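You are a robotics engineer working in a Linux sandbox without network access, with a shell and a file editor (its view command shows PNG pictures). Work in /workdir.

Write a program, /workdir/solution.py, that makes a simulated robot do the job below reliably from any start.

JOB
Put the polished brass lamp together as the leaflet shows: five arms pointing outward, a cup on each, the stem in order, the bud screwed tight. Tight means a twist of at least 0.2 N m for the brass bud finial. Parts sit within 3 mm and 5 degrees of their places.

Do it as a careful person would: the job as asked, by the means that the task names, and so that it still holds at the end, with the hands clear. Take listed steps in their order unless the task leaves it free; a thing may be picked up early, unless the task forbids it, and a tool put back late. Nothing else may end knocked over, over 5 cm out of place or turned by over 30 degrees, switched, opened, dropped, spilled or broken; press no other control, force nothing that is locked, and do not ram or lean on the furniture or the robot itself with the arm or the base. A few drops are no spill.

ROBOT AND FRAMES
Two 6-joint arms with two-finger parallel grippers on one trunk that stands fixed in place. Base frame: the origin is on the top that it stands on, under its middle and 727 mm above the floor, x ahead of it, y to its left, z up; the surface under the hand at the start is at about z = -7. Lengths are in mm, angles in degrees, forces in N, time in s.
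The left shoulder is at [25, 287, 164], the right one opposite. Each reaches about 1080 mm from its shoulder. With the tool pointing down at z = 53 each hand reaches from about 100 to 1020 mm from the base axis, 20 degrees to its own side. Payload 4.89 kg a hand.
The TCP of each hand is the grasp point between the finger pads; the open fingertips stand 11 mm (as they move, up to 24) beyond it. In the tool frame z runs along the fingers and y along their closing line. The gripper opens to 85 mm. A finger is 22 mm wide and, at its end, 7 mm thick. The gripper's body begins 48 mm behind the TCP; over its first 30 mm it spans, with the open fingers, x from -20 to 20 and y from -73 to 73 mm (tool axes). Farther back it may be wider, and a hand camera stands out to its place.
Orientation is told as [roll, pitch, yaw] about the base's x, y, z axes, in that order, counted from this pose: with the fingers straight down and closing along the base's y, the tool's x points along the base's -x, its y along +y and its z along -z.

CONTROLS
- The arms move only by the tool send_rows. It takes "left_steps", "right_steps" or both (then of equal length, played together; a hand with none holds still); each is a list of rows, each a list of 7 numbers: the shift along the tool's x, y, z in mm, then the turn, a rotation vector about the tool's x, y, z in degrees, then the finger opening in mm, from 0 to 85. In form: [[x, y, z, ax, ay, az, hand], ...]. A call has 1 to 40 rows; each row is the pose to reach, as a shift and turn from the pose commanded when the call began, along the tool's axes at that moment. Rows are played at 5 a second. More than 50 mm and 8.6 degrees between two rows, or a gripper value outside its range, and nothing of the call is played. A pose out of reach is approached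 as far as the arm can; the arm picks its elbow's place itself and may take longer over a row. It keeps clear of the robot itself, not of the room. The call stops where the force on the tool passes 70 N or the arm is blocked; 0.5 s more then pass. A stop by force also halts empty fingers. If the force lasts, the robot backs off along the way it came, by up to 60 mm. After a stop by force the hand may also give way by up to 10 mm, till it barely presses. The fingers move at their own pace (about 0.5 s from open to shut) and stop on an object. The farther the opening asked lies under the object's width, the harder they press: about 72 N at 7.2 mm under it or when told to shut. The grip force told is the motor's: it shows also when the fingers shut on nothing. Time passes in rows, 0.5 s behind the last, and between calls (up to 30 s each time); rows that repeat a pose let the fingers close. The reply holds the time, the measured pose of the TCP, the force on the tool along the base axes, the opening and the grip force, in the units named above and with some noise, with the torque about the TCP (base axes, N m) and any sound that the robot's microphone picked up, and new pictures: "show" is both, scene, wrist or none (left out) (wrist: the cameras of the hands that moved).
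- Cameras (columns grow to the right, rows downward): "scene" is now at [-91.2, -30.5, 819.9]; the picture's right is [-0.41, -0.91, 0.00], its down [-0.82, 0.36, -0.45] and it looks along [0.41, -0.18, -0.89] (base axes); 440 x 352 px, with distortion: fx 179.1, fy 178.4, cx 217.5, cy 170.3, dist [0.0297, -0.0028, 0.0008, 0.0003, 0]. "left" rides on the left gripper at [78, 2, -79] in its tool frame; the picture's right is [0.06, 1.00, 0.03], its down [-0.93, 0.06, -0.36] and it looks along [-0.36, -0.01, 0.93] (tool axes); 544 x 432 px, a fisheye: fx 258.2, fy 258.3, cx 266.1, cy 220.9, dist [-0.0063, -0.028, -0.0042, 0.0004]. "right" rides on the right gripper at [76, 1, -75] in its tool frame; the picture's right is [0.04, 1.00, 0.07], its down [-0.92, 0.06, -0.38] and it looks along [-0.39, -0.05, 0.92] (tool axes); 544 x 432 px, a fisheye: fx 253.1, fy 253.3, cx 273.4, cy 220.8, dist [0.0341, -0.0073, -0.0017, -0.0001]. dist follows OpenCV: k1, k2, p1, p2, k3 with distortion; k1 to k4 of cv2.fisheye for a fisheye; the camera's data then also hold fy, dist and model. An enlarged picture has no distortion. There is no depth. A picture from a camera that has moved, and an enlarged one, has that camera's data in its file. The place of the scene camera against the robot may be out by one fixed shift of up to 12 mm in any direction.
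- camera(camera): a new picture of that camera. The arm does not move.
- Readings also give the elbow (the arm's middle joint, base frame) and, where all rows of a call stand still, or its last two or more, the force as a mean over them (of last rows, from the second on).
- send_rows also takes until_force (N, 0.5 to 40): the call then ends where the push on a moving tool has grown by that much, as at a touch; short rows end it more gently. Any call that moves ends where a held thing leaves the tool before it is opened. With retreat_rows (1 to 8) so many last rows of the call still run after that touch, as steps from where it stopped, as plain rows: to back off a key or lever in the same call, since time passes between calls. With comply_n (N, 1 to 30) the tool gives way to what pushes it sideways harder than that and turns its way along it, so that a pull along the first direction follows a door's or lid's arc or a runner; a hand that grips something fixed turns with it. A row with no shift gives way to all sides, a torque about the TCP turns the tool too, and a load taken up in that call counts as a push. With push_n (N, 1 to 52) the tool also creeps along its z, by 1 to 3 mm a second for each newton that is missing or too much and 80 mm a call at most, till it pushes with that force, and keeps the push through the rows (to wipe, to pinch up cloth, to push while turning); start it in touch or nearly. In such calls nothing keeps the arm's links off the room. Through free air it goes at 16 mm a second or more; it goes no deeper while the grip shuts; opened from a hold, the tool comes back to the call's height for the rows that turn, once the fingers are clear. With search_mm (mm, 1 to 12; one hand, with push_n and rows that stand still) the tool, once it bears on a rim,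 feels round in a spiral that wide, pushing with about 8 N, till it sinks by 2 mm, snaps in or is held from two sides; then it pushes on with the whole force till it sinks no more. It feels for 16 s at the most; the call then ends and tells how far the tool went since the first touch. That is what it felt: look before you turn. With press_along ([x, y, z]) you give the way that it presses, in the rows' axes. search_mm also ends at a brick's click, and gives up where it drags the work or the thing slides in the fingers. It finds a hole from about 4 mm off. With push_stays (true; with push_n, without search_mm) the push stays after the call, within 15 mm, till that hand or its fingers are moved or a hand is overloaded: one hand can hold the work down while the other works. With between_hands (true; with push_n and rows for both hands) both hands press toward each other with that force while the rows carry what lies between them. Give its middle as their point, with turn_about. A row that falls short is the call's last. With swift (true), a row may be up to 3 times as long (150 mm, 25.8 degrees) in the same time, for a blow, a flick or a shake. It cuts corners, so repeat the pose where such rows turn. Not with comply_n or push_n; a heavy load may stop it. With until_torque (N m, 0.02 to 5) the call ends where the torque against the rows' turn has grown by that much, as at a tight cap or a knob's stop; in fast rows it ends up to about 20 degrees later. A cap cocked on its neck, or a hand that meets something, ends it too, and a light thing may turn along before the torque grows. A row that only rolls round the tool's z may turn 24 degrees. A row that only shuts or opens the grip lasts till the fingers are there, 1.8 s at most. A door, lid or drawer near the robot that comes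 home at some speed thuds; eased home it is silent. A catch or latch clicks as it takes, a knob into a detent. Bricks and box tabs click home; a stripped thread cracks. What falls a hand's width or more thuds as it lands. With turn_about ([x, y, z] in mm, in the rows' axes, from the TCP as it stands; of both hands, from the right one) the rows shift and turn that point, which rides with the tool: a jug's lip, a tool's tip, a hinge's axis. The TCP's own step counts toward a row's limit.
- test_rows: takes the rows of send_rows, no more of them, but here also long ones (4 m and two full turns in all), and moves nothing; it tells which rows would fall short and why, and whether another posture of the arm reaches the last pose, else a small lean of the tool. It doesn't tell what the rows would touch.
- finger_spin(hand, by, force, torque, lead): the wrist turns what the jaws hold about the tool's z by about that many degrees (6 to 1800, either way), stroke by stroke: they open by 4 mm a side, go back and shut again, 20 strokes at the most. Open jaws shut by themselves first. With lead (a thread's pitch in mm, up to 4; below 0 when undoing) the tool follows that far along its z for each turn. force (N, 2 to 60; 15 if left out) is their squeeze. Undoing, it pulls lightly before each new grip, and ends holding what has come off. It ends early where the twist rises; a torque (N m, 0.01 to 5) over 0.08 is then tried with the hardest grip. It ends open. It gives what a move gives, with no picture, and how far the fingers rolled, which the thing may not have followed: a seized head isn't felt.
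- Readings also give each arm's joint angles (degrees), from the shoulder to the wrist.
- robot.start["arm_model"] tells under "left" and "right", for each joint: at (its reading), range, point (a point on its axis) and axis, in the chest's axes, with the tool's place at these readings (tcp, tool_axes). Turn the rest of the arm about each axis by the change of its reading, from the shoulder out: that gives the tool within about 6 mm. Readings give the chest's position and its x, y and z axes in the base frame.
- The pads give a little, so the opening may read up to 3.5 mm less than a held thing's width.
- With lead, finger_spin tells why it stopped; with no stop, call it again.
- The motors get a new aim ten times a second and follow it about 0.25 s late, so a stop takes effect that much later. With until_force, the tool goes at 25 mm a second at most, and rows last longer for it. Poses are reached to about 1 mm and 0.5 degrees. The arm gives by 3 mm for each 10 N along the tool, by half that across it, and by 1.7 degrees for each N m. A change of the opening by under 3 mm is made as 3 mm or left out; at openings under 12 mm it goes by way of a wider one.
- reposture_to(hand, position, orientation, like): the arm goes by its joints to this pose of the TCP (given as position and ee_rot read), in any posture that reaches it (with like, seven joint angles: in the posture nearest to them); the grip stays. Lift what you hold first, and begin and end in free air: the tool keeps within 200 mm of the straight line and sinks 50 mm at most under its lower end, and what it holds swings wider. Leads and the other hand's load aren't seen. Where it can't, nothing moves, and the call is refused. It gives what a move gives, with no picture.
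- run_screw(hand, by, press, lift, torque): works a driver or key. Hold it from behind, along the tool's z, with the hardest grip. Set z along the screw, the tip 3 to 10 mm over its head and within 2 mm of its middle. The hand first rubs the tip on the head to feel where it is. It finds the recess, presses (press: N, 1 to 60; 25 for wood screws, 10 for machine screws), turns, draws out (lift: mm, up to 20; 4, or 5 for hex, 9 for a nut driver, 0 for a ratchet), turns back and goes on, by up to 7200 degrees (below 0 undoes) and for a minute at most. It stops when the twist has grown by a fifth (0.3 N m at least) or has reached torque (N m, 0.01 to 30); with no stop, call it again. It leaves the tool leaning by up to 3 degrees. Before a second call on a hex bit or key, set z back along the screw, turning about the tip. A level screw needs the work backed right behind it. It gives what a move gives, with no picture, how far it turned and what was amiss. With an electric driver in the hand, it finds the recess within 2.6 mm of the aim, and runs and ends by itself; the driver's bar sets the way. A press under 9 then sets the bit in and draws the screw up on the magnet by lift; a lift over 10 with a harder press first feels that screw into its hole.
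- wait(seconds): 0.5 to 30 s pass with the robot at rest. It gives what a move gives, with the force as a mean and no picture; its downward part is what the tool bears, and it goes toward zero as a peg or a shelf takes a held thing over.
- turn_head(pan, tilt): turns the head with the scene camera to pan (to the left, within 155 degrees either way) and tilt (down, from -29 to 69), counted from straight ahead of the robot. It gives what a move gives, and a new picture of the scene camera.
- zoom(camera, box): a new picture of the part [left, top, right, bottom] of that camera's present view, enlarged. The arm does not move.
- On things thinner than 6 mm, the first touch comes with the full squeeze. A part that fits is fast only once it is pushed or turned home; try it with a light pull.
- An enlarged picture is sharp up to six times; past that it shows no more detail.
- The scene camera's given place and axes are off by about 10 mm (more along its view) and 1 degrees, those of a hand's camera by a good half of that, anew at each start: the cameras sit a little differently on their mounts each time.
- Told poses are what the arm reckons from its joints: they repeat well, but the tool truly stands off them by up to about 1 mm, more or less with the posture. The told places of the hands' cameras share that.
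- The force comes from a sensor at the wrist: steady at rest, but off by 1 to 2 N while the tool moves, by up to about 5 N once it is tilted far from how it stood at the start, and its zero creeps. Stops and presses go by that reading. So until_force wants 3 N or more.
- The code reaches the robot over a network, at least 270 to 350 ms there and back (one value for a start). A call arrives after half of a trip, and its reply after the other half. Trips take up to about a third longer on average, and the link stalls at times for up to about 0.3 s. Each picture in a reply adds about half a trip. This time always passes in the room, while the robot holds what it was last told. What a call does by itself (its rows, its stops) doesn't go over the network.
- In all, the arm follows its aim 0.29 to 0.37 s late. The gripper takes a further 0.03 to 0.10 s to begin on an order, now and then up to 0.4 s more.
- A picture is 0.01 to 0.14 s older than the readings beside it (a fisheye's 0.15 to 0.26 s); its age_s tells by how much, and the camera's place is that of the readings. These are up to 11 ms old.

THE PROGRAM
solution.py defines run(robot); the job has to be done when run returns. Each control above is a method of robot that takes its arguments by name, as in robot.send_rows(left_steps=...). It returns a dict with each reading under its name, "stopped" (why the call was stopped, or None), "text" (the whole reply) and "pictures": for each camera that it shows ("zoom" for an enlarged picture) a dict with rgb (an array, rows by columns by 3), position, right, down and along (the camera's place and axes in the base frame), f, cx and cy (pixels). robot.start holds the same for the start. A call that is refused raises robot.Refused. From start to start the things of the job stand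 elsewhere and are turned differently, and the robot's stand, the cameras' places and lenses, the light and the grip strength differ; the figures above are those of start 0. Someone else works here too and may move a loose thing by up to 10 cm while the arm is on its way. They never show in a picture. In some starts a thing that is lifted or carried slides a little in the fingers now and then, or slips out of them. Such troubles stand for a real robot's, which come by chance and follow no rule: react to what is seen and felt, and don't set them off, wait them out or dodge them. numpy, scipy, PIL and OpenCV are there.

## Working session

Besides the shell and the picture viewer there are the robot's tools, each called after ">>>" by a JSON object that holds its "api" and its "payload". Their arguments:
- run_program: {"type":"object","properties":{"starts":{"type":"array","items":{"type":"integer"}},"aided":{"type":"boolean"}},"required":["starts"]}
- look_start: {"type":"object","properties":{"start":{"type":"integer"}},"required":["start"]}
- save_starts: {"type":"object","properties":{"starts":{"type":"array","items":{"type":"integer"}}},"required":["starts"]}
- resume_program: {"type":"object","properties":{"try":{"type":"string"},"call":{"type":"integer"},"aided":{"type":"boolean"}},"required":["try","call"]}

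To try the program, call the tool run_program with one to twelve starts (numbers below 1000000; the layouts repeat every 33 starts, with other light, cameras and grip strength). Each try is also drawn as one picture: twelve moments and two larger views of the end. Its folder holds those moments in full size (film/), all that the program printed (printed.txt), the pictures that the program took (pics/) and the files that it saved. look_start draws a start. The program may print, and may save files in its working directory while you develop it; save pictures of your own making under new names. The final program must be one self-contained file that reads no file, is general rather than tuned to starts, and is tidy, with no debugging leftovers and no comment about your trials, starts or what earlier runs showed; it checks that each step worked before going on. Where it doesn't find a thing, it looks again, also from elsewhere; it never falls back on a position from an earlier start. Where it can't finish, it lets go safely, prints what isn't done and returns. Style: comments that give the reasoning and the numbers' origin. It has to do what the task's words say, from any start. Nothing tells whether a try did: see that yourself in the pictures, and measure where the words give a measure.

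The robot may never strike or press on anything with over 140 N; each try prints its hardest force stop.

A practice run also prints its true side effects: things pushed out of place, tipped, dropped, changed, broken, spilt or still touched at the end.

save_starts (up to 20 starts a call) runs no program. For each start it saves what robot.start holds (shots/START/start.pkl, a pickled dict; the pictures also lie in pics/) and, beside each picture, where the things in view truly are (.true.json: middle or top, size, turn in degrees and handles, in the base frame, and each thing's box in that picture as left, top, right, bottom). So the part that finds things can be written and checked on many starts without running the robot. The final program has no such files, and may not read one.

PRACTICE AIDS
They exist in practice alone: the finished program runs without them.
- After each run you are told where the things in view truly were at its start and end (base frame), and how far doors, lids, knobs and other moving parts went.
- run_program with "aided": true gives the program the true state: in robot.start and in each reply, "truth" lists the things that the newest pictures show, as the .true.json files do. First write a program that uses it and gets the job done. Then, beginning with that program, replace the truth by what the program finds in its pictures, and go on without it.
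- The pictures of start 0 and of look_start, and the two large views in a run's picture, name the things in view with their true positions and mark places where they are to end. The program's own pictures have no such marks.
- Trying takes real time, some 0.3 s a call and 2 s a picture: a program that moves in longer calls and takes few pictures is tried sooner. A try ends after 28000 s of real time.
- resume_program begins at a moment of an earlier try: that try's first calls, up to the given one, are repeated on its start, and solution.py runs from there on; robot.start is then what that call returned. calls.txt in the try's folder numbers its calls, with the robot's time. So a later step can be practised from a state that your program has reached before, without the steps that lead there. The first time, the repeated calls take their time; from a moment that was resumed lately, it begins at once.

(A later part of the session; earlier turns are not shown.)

View /workdir/runs/043_start3316/room.png

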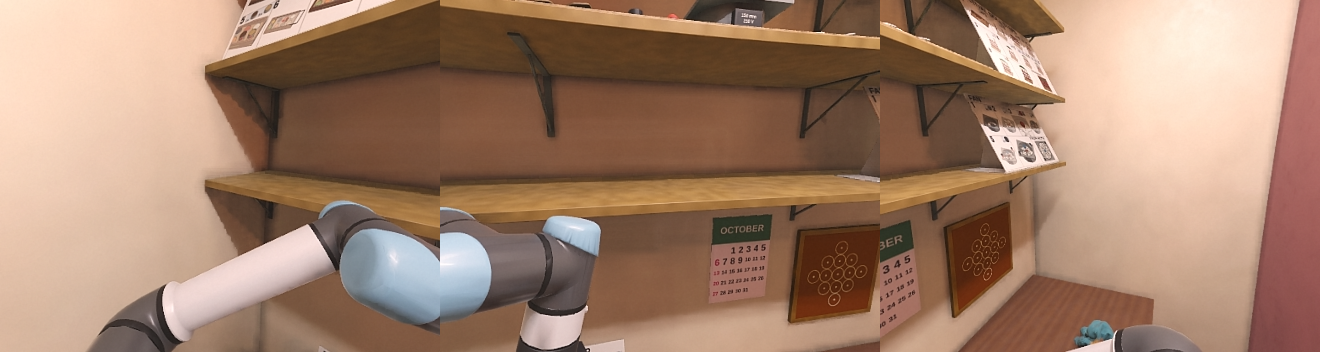

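View /workdir/runs/043_start3316/film.png

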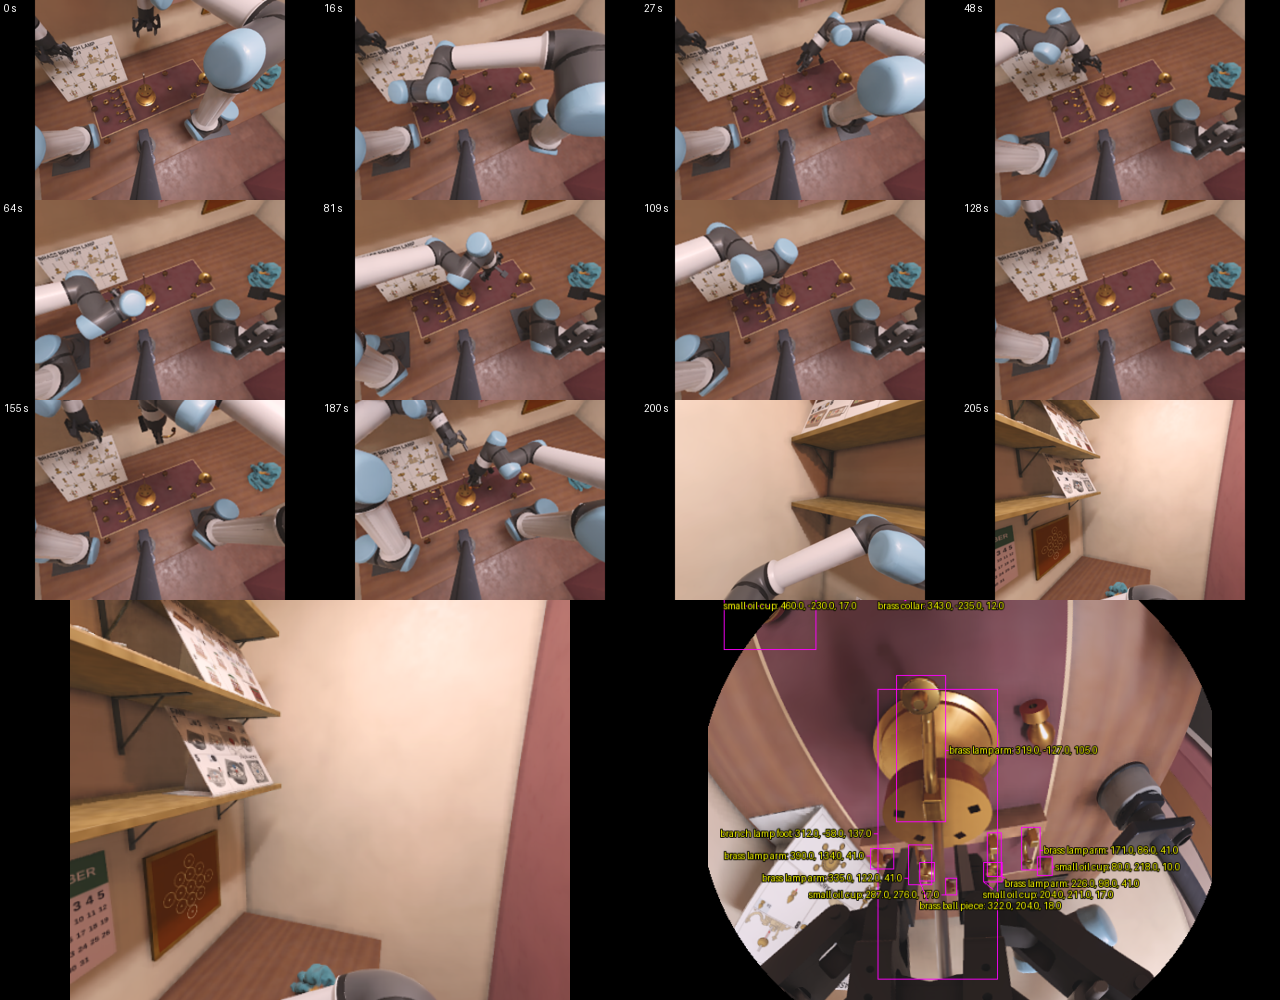

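```bash
cd /workdir && cat src/00_head.py src/30_body.py
```

```text
"""Puts the brass branch lamp together as its leaflet shows.

The order is the leaflet's: five arms into the foot's sockets; bell, ball, column, bowl and
collar over the rod; the bud screwed tight; a cup onto each arm. The lamp's arms are called
branches here, to tell them from the robot's.

The hand cameras find every part by fitting its shape to the edges in their pictures. A part is
measured before it is gripped, in the fingers, and once more in its place; the last millimetres
are gone by feel. A step that fails raises Trouble, after which the program looks about anew and
tries that step another way.
"""
import collections
import contextlib
import itertools
from functools import cached_property, lru_cache, partial

import cv2
import numpy as np
from scipy import ndimage
from scipy.linalg import block_diag
from scipy.spatial.distance import cdist
from scipy.spatial.transform import Rotation

# ----------------------------------------------------------------------------
# Geometry. Poses are 4 x 4 matrices in the base frame; mm and degrees.
# ----------------------------------------------------------------------------

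EX, EY, UP = np.eye(3)
HANDS = ("left", "right")
DOWN = np.diag([-1.0, 1.0, -1.0])  # the tool's axes at roll = pitch = yaw = 0


def norm(v):
    return np.sqrt(np.einsum("...i,...i", v, v))


def unit(v):
    v = np.asarray(v, float)
    return v / np.maximum(norm(v), 1e-9)[..., None]


def rot(vector):
    return Rotation.from_rotvec(np.array(vector, float), degrees=True).as_matrix()


def rotvec(matrix):
    return Rotation.from_matrix(matrix).as_rotvec(degrees=True)


def pose(position=(0, 0, 0), axes=np.eye(3)):
    """One pose, or a stack of them if either argument is a stack."""
    position = np.asarray(position, float)
    T = np.zeros(np.broadcast_shapes(position.shape[:-1], axes.shape[:-2]) + (4, 4))
    T[..., :3, :3], T[..., :3, 3], T[..., 3, 3] = axes, position, 1
    return T


def apply(T, points):
    return np.asarray(points, float) @ T[:3, :3].T + T[:3, 3]


def into(T, points):
    """The points as seen from the frame T."""
    return (np.asarray(points, float) - T[:3, 3]) @ T[:3, :3]


def axes_along(z, x=None):
    """Axes with the given z, and with x as near to the given one as can be."""
    z = unit(z)
    if x is None:
        x = EX if abs(z[0]) < 0.9 else EY
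    y = unit(np.cross(z, x))
    return np.stack([np.cross(y, z), y, z], -1)


def angle(a, b):
    return np.degrees(np.arccos(np.clip(np.sum(unit(a) * unit(b), -1), -1, 1)))


def heading(v):
    return np.degrees(np.arctan2(v[..., 1], v[..., 0]))


def grid(xs, ys, z=0.0):
    x, y = np.meshgrid(xs, ys, indexing="ij")
    return np.stack([x, y, np.full(x.shape, float(z))], -1)


def box_distance(points, low, high):
    """Signed distance from an axis-aligned box."""
    d = np.maximum(np.asarray(low) - points, points - np.asarray(high))
    return norm(np.maximum(d, 0)) + np.minimum(d.max(-1), 0)


def segment_distance(points, a, b):
    a, b = np.asarray(a, float), np.asarray(b, float)
    t = np.clip((points - a) @ (b - a) / ((b - a) @ (b - a)), 0, 1)
    return norm(points - a - t[..., None] * (b - a))


inv = np.linalg.inv

# ----------------------------------------------------------------------------
# The robot's body. Lengths are those of robot.start["arm_model"] for the right
# arm; the left one is its mirror image.
# ----------------------------------------------------------------------------

SHOULDER = np.array([60.0, -420.0, 164.1])
UPPER_ARM, FOREARM, SIDE_STEP, WRIST, TOOL_LENGTH = 425.0, 392.0, 134.0, 100.0, 242.0
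MIRROR = {"right": np.eye(4), "left": np.diag([1.0, -1, 1, 1])}
# The joints' ranges, less a reserve, and short of the stretched elbow and the aligned wrist.
JOINT_LOW, JOINT_HIGH = np.array([[-165, -90, 14, -61, 16, -170], [165, 107, 156, 268, 164, 170]], float)


def balls(a, b, radius):
    """A row of overlapping balls from a to b."""
    count = int(np.ceil(norm(np.subtract(b, a)) / (0.9 * radius))) + 1
    return np.c_[np.linspace(a, b, count), np.full(count, float(radius))]


def both_sides(rows):
    return np.vstack([rows, rows * (1, -1, 1, 1)])


# Balls round each link in its own frame. The arm's girths are those at which it touches things, which is
# well outside its tubes and hubs. The farther out a link, the more is added: 10 mm at the wrist, 2 on the hand.
LINKS = [np.vstack([balls((0, 0, -15), (0, 0, 15), 80), balls((0, 68, 10), (0, 135, 0), 80)]),
         np.vstack([balls((0, 136, 30), (0, 136, 55), 86), balls((0, 138, 110), (0, 138, 340), 58),
                    balls((0, 115, 406), (0, 155, 406), 91)]),
         np.vstack([balls((0, 15, 0), (0, 15, 30), 84), balls((0, 7, 70), (0, 7, 392), 72),
                    balls((0, 60, 392), (0, 100, 392), 52)]),
         balls((-20, 0, 0), (60, 0, 0), 52),
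         np.vstack([balls((0, 0, -262), (0, 0, -160), 50), balls((0, 0, -135), (0, 0, -115), 43),
                    balls((0, -20, -86), (0, 20, -86), 26),                                     # palm
                    *(balls((x, -18, -58), (x, 18, -58), 11) for x in (-11, 0, 11)),
                    balls((48, 0, -112), (60, 0, -106), 17), balls((72, 0, -97), (88, 0, -95), 23),   # camera
                    both_sides(balls((-41, 8, -93), (-41, 8, -108), 17))])]                     # cable box


def fingertip(opening):
    """How far the fingertips stand beyond the TCP: they swing on links 57 mm long."""
    return np.sqrt(57.0 ** 2 - (opening / 2 - 5) ** 2) - 32.5


def finger_balls(opening):
    y, z = opening / 2, fingertip(opening)
    across = [(11, y + dy, z, 0) for dy in (0, 7.5)]                                 # the tip's corners
    across += [(7.5, y + 3.8, z - dz, 3.8) for dz in np.linspace(3.8, 34, 6)]        # pad
    across += [(3, y + 9.5, z - 11, 5.5), (3, y + 11, z - 21, 6.5), (5, y + 14, z - 33, 8),   # its back
               (6, y + 22, z - 49, 11), (13, y + 7.5, z - 45, 7.5)]                  # knuckles
    across += [(12, y + 7.5 + t * (5.7 - y), z - 45 - t * (z + 32.5), 9) for t in (0.25, 0.5, 0.75)]
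    across += [(4, y + 25 + t * (35 - y), z - 51 - t * (z + 29), 13) for t in (0.33, 0.67, 1)]
    return both_sides(np.array([(x, y, z, r) for half, y, z, r in across
                                for x in np.linspace(-half, half, 2 if half < 7 else 3)]))


def link_frames(side, q):
    """The frames of the five LINKS for joint angles q (..., 6); the last is the tool's."""
    def turn(axis, by, at=(0, 0, 0)):
        return pose(at, rot(np.multiply.outer(by.ravel(), axis)).reshape(by.shape + (3, 3)))

    q = np.moveaxis(q, -1, 0)
    frames = [turn(UP, q[0], SHOULDER)]
    for joint in (turn(EY, q[1]), turn(EY, q[2], UPPER_ARM * UP), turn(EY, -q[3], (0, SIDE_STEP, FOREARM)),
                  turn(EX, 90 - q[4], WRIST * EX) @ pose(axes=DOWN) @ turn(UP, q[5], TOOL_LENGTH * UP)):
        frames.append(frames[-1] @ joint)
    frames = [MIRROR[side] @ frame for frame in frames]
    return frames[:-1] + [frames[-1] @ MIRROR[side]]


def joints_for(side, T):
    """Joint angles for tool poses, with the elbow up as at the start; NaN where out of reach."""
    T = MIRROR[side] @ T @ MIRROR[side]
    along = T[..., :3, 2]
    wrist = T[..., :3, 3] - TOOL_LENGTH * along - SHOULDER
    ahead = np.sqrt(np.maximum(wrist[..., 0] ** 2 + wrist[..., 1] ** 2 - SIDE_STEP ** 2, 0))
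    pan = np.arctan2(wrist[..., 1], wrist[..., 0]) - np.arctan2(SIDE_STEP, ahead)
    forward = np.stack([np.cos(pan), np.sin(pan), 0 * pan], -1)
    sideways = np.einsum("...i,...ij", np.cross(UP, forward), T[..., :3, :3])   # in the tool's axes
    pitch = np.arctan2(-np.sum(along * forward, -1), -along[..., 2])
    x, z = ahead - WRIST * np.cos(pitch), wrist[..., 2] + WRIST * np.sin(pitch)
    elbow = np.arccos(np.clip((x * x + z * z - UPPER_ARM ** 2 - FOREARM ** 2) / (2 * UPPER_ARM * FOREARM), -1, 1))
    lift = np.arctan2(x, z) - np.arctan2(FOREARM * np.sin(elbow), UPPER_ARM + FOREARM * np.cos(elbow))
    q = np.degrees(np.stack([(pan + np.pi) % (2 * np.pi) - np.pi, lift, elbow, lift + elbow - pitch,
                             np.arccos(np.clip(sideways[..., 2], -1, 1)),
                             np.arctan2(sideways[..., 0], sideways[..., 1])], -1))
    # With the wrist nearly over the shoulder, the first joint would whip round.
    reached = np.all((q >= JOINT_LOW) & (q <= JOINT_HIGH), -1) & (ahead > 60)
    return np.where(reached[..., None], q, np.nan)


def carried(frames, rows):
    """Balls that ride on a frame, or on each of a stack of frames."""
    centres = rows[:, :3] @ np.swapaxes(frames[..., :3, :3], -1, -2) + frames[..., None, :3, 3]
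    return np.concatenate([centres, np.broadcast_to(rows[:, 3:], centres.shape[:-1] + (1,))], -1)


# What stands fixed in the base frame: the arms' pedestals and the scene camera's mast.
TRUNK = Thing(Shape("trunk", [Tube((0, 0, 0), (0, 0, 45), 50), Block((-115, -35, 70), (78, 35, 110)),
                              Tube((0, 0, 100), (-105, 0, 550), 28), Tube((-105, 0, 550), (-160, 0, 800), 36),
                              Tube((-170, 0, 840), (-110, 0, 830), 85)]), margin=4)
PEDESTAL = Shape("pedestal", [Tube((0, 0, 40), (0, 0, 50), 96)])
PEDESTALS = {side: Thing(PEDESTAL, pose(apply(MIRROR[side], SHOULDER * (1, 1, 0))), 3) for side in HANDS}
```

```bash
cd /workdir && cat src/40_rig.py
```

```text
# ----------------------------------------------------------------------------
# The workplace, and moving in it. The robot keeps clear only of itself, so
# every way is checked here against the furniture and all that has been seen.
# ----------------------------------------------------------------------------

# The furniture is told in the bench frame, which is found from the mat: its origin lies
# in the mat's top, x runs across the mat to the back wall. Measured on rectified pictures.
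MAT = Block((-150, -640, -9), (150, 180, 0))
TABLE = Block((-400, -1400, -80), (400, 545, -9))
RACK, HOLE_PITCH = Block((-135, -53, 0), (135, -27, 35)), 56


def furniture(bench):
    def slope(name, foot, lean, low, high, margin):
        return Thing(Shape(name, [Block(low, high)]), bench @ pose(foot, rot(lean * EY)), margin)

    walls = [Block((400, -2000, -800), (900, 1000, 2000)), Block((-1200, -2000, -800), (-750, 1000, 2000)),
             Block((-1200, 545, -800), (900, 1000, 2000)), Block((-1200, -2000, -800), (900, -1400, 2000)),
             Block((100, -2000, 755), (400, 1000, 2000)),          # shelf
             Block((-300, -1190, -9), (-80, -860, 35))]            # a crumpled shirt
    return [Thing(Shape("table", [TABLE, MAT]), bench), Thing(Shape("rack", [RACK]), bench),
            slope("leaflet", (175, 0, -9), 19.4, (0, -100, 0), (200, 325, 320), 10),
            Thing(Shape("walls", walls), bench, 20),
            slope("brackets", (400, 0, 590), -56.6, (0, -1400, 0), (200, 545, 300), 5)]


HEADROOM = 66    # mm over the mat: ways between places pass above any loose part, seen or not
BERTH = 12       # mm kept from everything on those ways
LEVERS = np.array([10, 10, 10, 6, 5, 2.5])   # mm that the hand moves for a degree of each joint, about
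ROW_SHIFT, ROW_TURN = 46, 8                  # just under what one row may move
GIVE = 0.3                                   # mm that the arm yields to a newton along the tool


def strain(q):
    """A cost for joint angles within 30 degrees of their limits."""
    return 3 * np.maximum(30 - np.minimum(q - JOINT_LOW, JOINT_HIGH - q), 0).sum(-1)


def around(point, distances, elevations, headings=range(0, 360, 30)):
    """Places to look at a point from."""
    return np.array([point + d * rot(h * UP) @ rot(-e * EY) @ EX
                     for d in distances for e in elevations for h in headings])


# A straight way between a tool pose T and free air: `out` is the shift, q the joint angles along it.
Way = collections.namedtuple("Way", "cost T out q load opening")


class Trouble(Exception):
    """A step did not work out."""


class NoWay(Trouble):
    """An arm cannot get there."""


class Rig:
    """The robot with what it knows of its surroundings."""

    def __init__(self, robot):
        self.robot, self.reading = robot, robot.start
        self.bench, self.room, self.things, self.holes = np.eye(4), [], [], {}   # `holes` are the rack's
        self.headroom = ROD_TOP + 10   # until it is known where the rod stands
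        self.hands = [Hand(self, side) for side in HANDS]
        self.hands[0].other, self.hands[1].other = self.hands[::-1]
        self.workers = list(self.hands)   # a hand whose camera cannot be calibrated only makes room
        self.random, self.whim = np.random.default_rng(0), 0   # `whim` shuffles the costs, to try a step another way
        self.lost_at = None               # where a part went missing
        self.hunches = []                 # branches that were seen only faintly, and from where

    def call(self, control, **arguments):
        try:
            reply = getattr(self.robot, control)(**arguments)
        except self.robot.Refused as refusal:
            raise Trouble(f"{control} was refused: {refusal}") from None
        if "left_position" in reply:
            self.reading = reply
        return reply

    def set_bench(self, bench, doubt=0):
        self.bench, self.room = bench, furniture(bench)
        for thing in self.room[1:]:
            thing.margin += doubt

    def mark_hole(self, branch):
        """Notes the hole that a branch stands in, if it is one of the rack's, so that a branch can be put back."""
        mouth = apply(branch.T, -PEG / 2 * UP) + PEG / 2 * UP
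        if branch.pegged and self.room[1].distance(mouth) < 3:
            self.holes[round(into(self.bench, mouth)[0] / HOLE_PITCH)] = pose(mouth, axes_along(UP, branch.T[:3, 0]))

    def forget(self, part):
        self.things = [t for t in self.things if t is not part]

    def lose(self, part):
        self.forget(part)
        self.lost_at = part.centre

    def whims(self, count):
        return self.random.uniform(0, self.whim, count)

    @contextlib.contextmanager
    def without(self, part, but_with=()):
        """For planning ahead, to when a part has been picked up or others have been put on."""
        things, self.things = self.things, [t for t in self.things if t is not part] + list(but_with)
        try:
            yield
        finally:
            self.things = things

    def face(self, point, eyes, costs=0, but=(), hands=None, beside=False):
        """Brings the camera that gets there best to one of the eyes. Gives its hand, or None.

        The other arm makes room, unless the camera is to stand `beside` it.
        """
        options = [(*hand.vantage(point, eyes, costs, but, beside), hand) for hand in hands or self.workers]
        for _, q, hand in sorted(options, key=lambda option: option[0]):
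            with contextlib.suppress(NoWay):
                if q is not None:
                    if beside:
                        hand.travel(q)
                    else:
                        hand.go([q])
                    return hand
        return None

    def zoom(self, camera, whole, point, radius):
        """An enlarged picture of a ball round a point. `whole` is the camera's present view."""
        middle = np.clip(whole.project(point), 0, whole.size)
        half = max(radius * whole.scale(point), whole.size[0] / 12)   # no more detail past six times
        box = np.clip([middle - half, middle + half], 0, whole.size) - whole.middle
        corner = np.abs(box).max(0)
        corner *= min(1, 1.15 * whole.focal[0] / norm(corner))   # a fisheye has no rays far out in its black corners
        box = np.clip(box, -corner, corner) + whole.middle
        return self.call("zoom", camera=camera, box=box.round().astype(int).ravel().tolist())["pictures"]["zoom"]


class Hand:
    def __init__(self, rig, side):
        self.rig, self.side, self.other = rig, side, None
        self.aim, self.opening = self.T, 85.0   # as last commanded
        self.held = None                        # a Thing in the tool's frame
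        self.way_out = None                     # while the tool is down among things: the pose that it came from
        self.lens = rig.reading["pictures"][side]
        self.camera, self.mount = inv(self.T) @ View(self.lens).told, np.eye(4)
        self.shoulder = Thing(Shape("shoulder", [Tube((0, 0, -15), (0, 0, 200), 93)]),
                              pose(apply(MIRROR[side], SHOULDER)))

    def read(self, name):
        return np.array(self.rig.reading[f"{self.side}_{name}"], float)

    @property
    def T(self):
        return pose(self.read("position"),
                    Rotation.from_euler("xyz", self.read("ee_rot"), degrees=True).as_matrix() @ DOWN)

    @property
    def q(self):
        return np.delete(self.read("joint angles"), 2)   # the third reading is no real joint

    # --- Clearance

    def links(self, q, opening, load):
        """The balls round each link for joint angles. The last link has the fingers, and any balls in `load`."""
        tool = np.vstack([LINKS[-1], finger_balls(opening), *load])
        return [carried(f, rows) for f, rows in zip(link_frames(self.side, q), LINKS[:-1] + [tool])]

    def body(self, q=None, count=len(LINKS), load=None):
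        """So many links of this arm as an obstacle, as it stands or at all the given joint angles."""
        load = load or self.held
        round_load = [np.r_[load.centre, load.shape.radius]] if load else []
        links = self.links(self.q if q is None else q, self.opening, round_load)
        return Thing(Shape("robot arm", [Balls(np.concatenate(links[:count], -2).reshape(-1, 4))]), margin=8)

    def obstacles(self, *but):
        return [t for t in self.rig.room + self.rig.things if t not in but] + [TRUNK, PEDESTALS[self.other.side]]

    def clearance(self, q, obstacles, opening, held=None):
        """For each row of joint angles: the least gap to the obstacles and to the arm itself
        (gaps over 60 mm count as 60), and the height of the lowest point over the mat."""
        if held:
            opening = max(opening, held.grip.width)
        links = self.links(q, opening, [np.insert(held.skin, 3, held.margin, 1)] if held else [])
        body, outer = np.concatenate(links, 1), np.concatenate(links[2:], 1)
        least = np.full(len(q), 60.0)
        for thing, rows in [(t, body) for t in obstacles] + [(PEDESTALS[self.side], outer)]:
            near = norm(rows[..., :3] - thing.centre) - rows[..., 3] < thing.shape.radius + thing.margin + 60
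            if near.any():
                gaps = np.full(near.shape, 60.0)
                gaps[near] = thing.distance(rows[near][:, :3]) - rows[near][:, 3]
                least = np.minimum(least, gaps.min(1))
        for i, (inner, hand) in enumerate(zip(np.concatenate(links[:3], 1), links[-1][:, 4:])):
            # The robot stops its hand about 6 mm from its own arm. That gap is well known, so it counts threefold.
            least[i] = min(least[i], 3 * (cdist(inner[:, :3], hand[:, :3]) - inner[:, 3:] - hand[:, 3] - 6).min())
        return least, (outer[..., 2] - outer[..., 3]).min(1) - self.rig.bench[2, 3]

    def leeway(self, q, obstacles, opening, held=None):
        """Clearance for ways between places, which also keep the headroom."""
        least, lowest = self.clearance(q, obstacles, opening, held)
        return np.minimum(least, lowest - self.rig.headroom)

    def is_posture(self, q):
        """For each row of joint angles: whether it is how the arm would reach that tool pose."""
        return norm(joints_for(self.side, link_frames(self.side, q)[-1]) - q) < 1

    def can_swing(self, q):
        """For each row of joint angles: whether the shoulder, which stands far out, can turn that far."""
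        pans = np.arange(JOINT_LOW[0], JOINT_HIGH[0], 3)
        rows = self.links(np.outer(pans, np.eye(6)[0]), 85, [])[0]
        gaps = np.min([(t.distance(rows[..., :3]) - rows[..., 3]).min(1) for t in self.obstacles()], 0)
        barred = pans[gaps < min(BERTH, np.interp(self.q[0], pans, gaps) - 3)]
        return ~np.any((q[:, :1] - barred) * (self.q[0] - barred) < 0, 1)

    def way_to(self, poses, opening, loads, rise, berth, part=None):
        """The cheapest Way to one of the tool poses that keeps `berth` mm from all but the ground, or None.

        `loads` are the part in the frame of each pose. The way leads straight up, by `rise` at least;
        if it is to pick up a `part` that stands in no hole, it may lead back along the fingers instead.
        """
        q = joints_for(self.side, poses)
        crowding = np.maximum(450 - self.other.shoulder.distance(poses[:, :3, 3] - 200 * poses[:, :3, 2]), 0)
        # Level jaws are best, on a hand that comes from above.
        askew = 200 * np.abs(poses[:, 2, 1]) + 3 * np.maximum(angle(poses[:, :3, 2], -UP) - 45, 0)
        costs = askew + strain(q) + 0.03 * norm((q - self.q) * LEVERS) + 0.3 * crowding + self.rig.whims(len(q))
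        costs[~self.can_swing(q)] = np.inf
        order = np.argsort(costs)[:np.isfinite(costs).sum()]
        if not len(order):
            return None
        ground = self.rig.room[:2 if part and part.pegged else 1]   # the table, and the rack
        others = self.obstacles(part, *ground) + [self.other.shoulder]
        gaps = [self.clearance(q[order], ground, gap)[0] for gap in (opening, min(opening - 11, 40))]
        order = order[np.min(gaps, 0) > 0.3]   # the fingers reach farther as they shut
        lengths, best = np.r_[0:30:7.5, 30:rise + 200:15], None
        for i, slant in itertools.product(order, range(2 if part and not part.pegged else 1)):
            if best and costs[i] + 30 * slant >= best.cost or self.clearance(q[[i]], others, opening)[0] < berth:
                continue
            out = -poses[i, :3, 2] if slant else UP
            line = joints_for(self.side, pose(np.outer(lengths, out)) @ poses[i])
            line = line[:np.argmax(np.r_[np.isnan(line[:, 0]), True])]
            room = self.leeway(line, self.obstacles() + [self.other.shoulder], opening, loads[i])
            free = np.flatnonzero((room > BERTH) & (lengths[:len(line)] >= rise))
            if not len(free):
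                continue
            line = line[:free[0] + 1]
            least = self.clearance(line, others, opening)[0].min()
            if part:   # it may start in touch with a neighbour, but must not be lifted into anything
                gaps = self.clearance(line, others, opening, loads[i])[0]
                least = min(least, 3 * (gaps.min() - min(gaps[0], 0)) + 6,
                            3 * self.clearance(line, [part], opening)[0].min() + 3)   # the fingers may graze it
            cost = costs[i] + 30 * slant + 1.5 * max(12 - least, 0) ** 2
            if least > berth and (not best or cost < best.cost):
                best = Way(cost, poses[i], lengths[free[0]] * out, line, loads[i], opening)
        return best

    # --- Moving

    def send(self, poses, **options):
        """Plays tool poses as rows. Gives why it was stopped, or None."""
        for first in range(0, len(poses), 40):
            steps = inv(self.aim) @ np.array(poses[first:first + 40])
            rows = np.c_[steps[:, :3, 3], rotvec(steps[:, :3, :3]), np.full(len(steps), self.opening)]
            reply = self.rig.call("send_rows", **{f"{self.side}_steps": rows.round(3).tolist()}, **options)
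            # What the links touch, the wrist cannot feel; only the reply's text tells of it.
            stopped = reply["stopped"] or ("leant on something" if "leant on" in reply["text"] else None)
            self.aim = self.T if stopped else self.aim @ steps[-1]
            if self.held and (self.read("finger_gap") < 3 or "left the tool" in (stopped or "")):
                lost, self.held, self.rig.lost_at = self.held, None, self.T[:3, 3]
                self.opening = lost.grip.opening
                raise Trouble(f"the {lost.shape.name} slipped out of the fingers")
            if stopped:
                return stopped
        return None

    def follow(self, poses):
        """Plays poses that are expected to touch nothing, and checks the arrival."""
        way = np.array([self.aim, *poses])
        stopped = self.send([*poses, poses[-1]])   # the arm lags by about a row
        if stopped:
            if self.way_out is None:
                self.way_out = way[max(norm((way - self.T)[:, :3, 3]).argmin() - 1, 0)]
            raise Trouble(f"the {self.side} arm {stopped}")
        # Rows count from the commanded pose, which is not told. The tool sticks up to 0.5 mm off
        # it, so a reading corrects the reckoning only in part, unless the two are far apart.
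        off = inv(self.aim) @ self.T
        off = np.r_[off[:3, 3], rotvec(off[:3, :3])]
        self.aim = self.T if norm(off) > 1.5 else nudge(self.aim, 0.25 * off)
        if norm(off) > 15:
            raise Trouble(f"the {self.side} arm fell short")

    def straight(self, goal, step, start=None):
        """Poses on the straight way to a goal, at most `step` mm apart."""
        start = self.aim if start is None else start
        way = inv(start) @ goal
        shift, turn = way[:3, 3], rotvec(way[:3, :3])
        share = np.linspace(0, 1, 2 + int(max(norm(shift) / step, norm(turn) / ROW_TURN)))[1:, None]
        return list(start @ pose(share * shift, rot(share * turn)))

    def move(self, goal, step=30):
        self.follow(self.straight(goal, step))

    def feel(self, poses, force):
        """Plays poses on a straight line until the tool meets so many newtons. Gives the mm left to go."""
        goal, along = poses[-1], unit(poses[-1][:3, 3] - self.aim[:3, 3])
        stopped = self.send(poses, until_force=force)
        short = (goal - self.T)[:3, 3] @ along
        if "as much as was asked" in (stopped or ""):   # the commanded pose then stays on the line
            self.aim = pose(-short * along) @ goal
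        elif not stopped and short > 2 + GIVE * force:
            self.aim = self.T
            raise Trouble(f"the {self.side} arm fell short")
        return short

    def withdraw(self):
        """Feels its way back into free air, unless it is there."""
        goal, self.way_out = self.way_out, None
        if goal is not None and norm(way := (goal - self.aim)[:3, 3]) > 5:
            if norm(way[:2]) < 8:   # straight up, off any guide
                way[:2] = 0
            if self.feel(self.straight(pose(way) @ self.aim, 5), 15) > 8:
                raise Trouble(f"the {self.side} hand caught on something")

    def grip(self, opening):
        self.opening = float(opening)
        self.send([self.aim])
        return float(self.read("finger_gap"))

    def route(self, goal):
        """Corners of a free way in joint space: trees grown from both ends, then cut short."""
        start, obstacles, random = self.q, self.obstacles() + [self.other.body()], self.rig.random
        ends = np.array([start, goal])
        cramped = self.leeway(ends, obstacles, self.opening, self.held)

        def free_part(a, b):
            q = np.linspace(a, b, 2 + int(norm((b - a) * LEVERS) / BERTH))[1:]
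            # Close to an end that is cramped itself, it is enough to gain room.
            needed = np.minimum((cramped - 3 + 0.1 * cdist(q * LEVERS, ends * LEVERS)).min(1), BERTH)
            free = self.leeway(q, obstacles, self.opening, self.held) >= needed
            free &= self.is_posture(q) | (norm((q - start) * LEVERS) < 60)
            return q[:np.argmin(np.r_[free, False])], free.all()

        def grow(tree, target):
            branch = min(tree, key=lambda b: norm((b[-1] - target) * LEVERS))
            q, reached = free_part(branch[-1], target)
            if reached or len(q) > 4:
                tree.append(branch + [target if reached else q[-3]])
            return reached

        trees = [[start]], [[goal]]
        for attempt in range(400):
            one, two = trees[attempt % 2], trees[1 - attempt % 2]
            if attempt:
                spread = min(60 + 6 * attempt, 500)   # try small detours first, upward ones above all
                detour = (random.normal(size=6) - (0, 0.7, 0.7, 0.8, 0, 0)) * spread / LEVERS
                grow(one, np.clip(start + random.random() * (goal - start) + detour, JOINT_LOW, JOINT_HIGH))
            if grow(two, one[-1][-1]):
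                break
        else:
            raise NoWay(f"no free way for the {self.side} arm")
        corners = trees[0][-1] + trees[1][-1][-2::-1]
        for _ in range(2 * (len(corners) > 2)):   # once from either end
            rest = [q for a, b in zip(corners, corners[1:]) for q in np.linspace(a, b, 4)[1:]]
            corners = corners[:1]
            while rest:
                far = next((i for i in range(len(rest) - 1, 0, -1) if free_part(corners[-1], rest[i])[1]), 0)
                corners, rest = corners + [rest[far]], rest[far + 1:]
            corners.reverse()
        return corners

    def travel(self, goal):
        """Goes to joint angles by a free way."""
        if norm((goal - self.q) * LEVERS) < 3:
            return
        corners, self.way_out = self.route(goal), None
        for a, b in zip(corners, corners[1:]):   # a call for each leg, as the arm would cut the corners
            fine = link_frames(self.side, np.linspace(a, b, 1000))[-1]
            steps = inv(fine[:-1]) @ fine[1:]
            rows = np.cumsum(np.maximum(norm(steps[:, :3, 3]) / ROW_SHIFT, norm(rotvec(steps[:, :3, :3])) / ROW_TURN))
            marks = np.linspace(0, rows[-1], 2 + int(rows[-1]))[1:-1]
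            self.follow([*fine[np.searchsorted(rows, marks)], fine[-1]])

    def park(self, shape, gap):
        """Moves this arm well away from a shape, unless it is `gap` mm clear of it already."""
        def room(q):
            return self.clearance(q, [Thing(shape, margin=150)], self.opening, self.held)[0] + 150

        if room(self.q[None])[0] > gap:
            return
        # Either the tool points down from a more or less folded arm, or the arm just shifts aside.
        folds = itertools.product(range(-150, 151, 15), range(-60, 16, 15), (45, 65, 90, 110, 125, 140))
        parks = np.vstack([[(pan, lift, elbow, lift + elbow, 90, 0) for pan, lift, elbow in folds],
                           self.q + self.rig.random.normal(size=(150, 6)) * (20, 20, 20, 15, 10, 20)])
        obstacles = self.obstacles() + [self.other.body()]
        parks = parks[self.is_posture(parks) & self.can_swing(parks)]
        parks = parks[np.minimum(self.leeway(parks, obstacles, self.opening, self.held), room(parks) + 3) > BERTH]
        costs = 0.15 * norm((parks - self.q) * LEVERS) + strain(parks) - room(parks) + self.rig.whims(len(parks))
        for q in parks[np.argsort(costs)[:24:8]]:
            with contextlib.suppress(NoWay):
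                return self.travel(q)
        raise NoWay(f"the {self.side} arm cannot make room")

    def go(self, q, load=None):
        """Has the other arm make room for a row of joint angles and any load to come, and goes to the last of them."""
        work = [q[0], q[len(q) // 2], q[-1]]
        try:
            self.other.park(self.body(np.array([*np.linspace(self.q, q[-1], 6)[1:-1], *work]), load=load).shape, 45)
        except NoWay:   # then this arm gets out of its way first, and goes round it
            with contextlib.suppress(NoWay):
                self.park(self.other.body().shape, 100)
            self.other.park(self.body(np.array(work), load=load).shape, 45)
        self.travel(q[-1])

    # --- Looking

    def gripper(self, with_camera=True):
        """The hand as it hides things."""
        gap = float(self.read("finger_gap"))
        pads = [Block((-11.5, y, fingertip(gap) - 38), (11.5, y + 8, fingertip(gap) + 0.5))
                for y in (gap / 2, -gap / 2 - 8)]
        rows = np.vstack([finger_balls(gap), LINKS[-1][(LINKS[-1][:, 0] == 0) | with_camera]])
        return Thing(Shape("gripper", pads + [Balls(rows)]), self.T)

    def vantage(self, point, eyes, costs, but, beside):
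        """The cheapest (cost, joint angles) that put the camera at one of `eyes`, facing a point."""
        costs = costs + np.zeros(len(eyes))
        probes = point + np.vstack([np.zeros(3), 15 * np.eye(3)[:2], -15 * np.eye(3)[:2]])
        walls = [t for t in self.obstacles(*but) if t is not self.rig.room[0]] + [PEDESTALS[self.side]]
        obstacles = self.obstacles() + [self.other.shoulder]
        if beside:
            walls += [self.other.gripper(), self.other.body(count=4)]
            obstacles.append(Thing(self.other.body().shape, margin=50))   # which leaves that arm room to work
        costs += [600 * np.any([t.hides(eye, probes) for t in walls if t.distance(point) > 0], 0).mean()
                  for eye in eyes]
        # The point is kept 10 degrees over the picture's middle, away from the fingers.
        rolls = pose(axes=rot(np.outer(np.arange(0, 360, 30), UP)) @ rot(-10 * EX)) @ inv(self.camera @ self.mount)
        q = joints_for(self.side, np.concatenate([pose(eye, axes_along(point - eye)) @ rolls for eye in eyes]))
        costs = np.repeat(costs, len(rolls)) + 0.25 * norm((q - self.q) * LEVERS) + strain(q)
        costs[~self.can_swing(q)] = np.inf
        order = np.argsort(costs)[:np.isfinite(costs).sum()]
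        for some in (order[i:i + 30] for i in range(0, len(order), 30)):
            for i in some[self.leeway(q[some], obstacles, self.opening, self.held) > BERTH]:
                if not self.body(q[i], 4).hides(eyes[i // len(rolls)], point[None])[0]:
                    return costs[i], q[i]
        return np.inf, None

    def look(self, point=None, radius=None, but=()):
        """The camera's whole view, or an enlarged one of a ball round a point."""
        if point is None:
            picture = self.rig.call("camera", camera=self.side)["pictures"][self.side]
        else:
            whole = View(self.lens)
            whole.T = self.T @ self.camera @ self.mount
            picture = self.rig.zoom(self.side, whole, point, radius)
        blockers = [Thing(t.shape, t.T) for t in self.rig.things + self.rig.room[1:3] if t not in but]
        for hand in self.rig.hands:
            blockers += [hand.gripper(hand is not self), hand.body(count=4), PEDESTALS[hand.side]]
            if hand.held and hand.held not in but:
                blockers.append(Thing(hand.held.shape, hand.T @ hand.held.T, 1))
        return View(picture, self.mount, blockers + [TRUNK])
```

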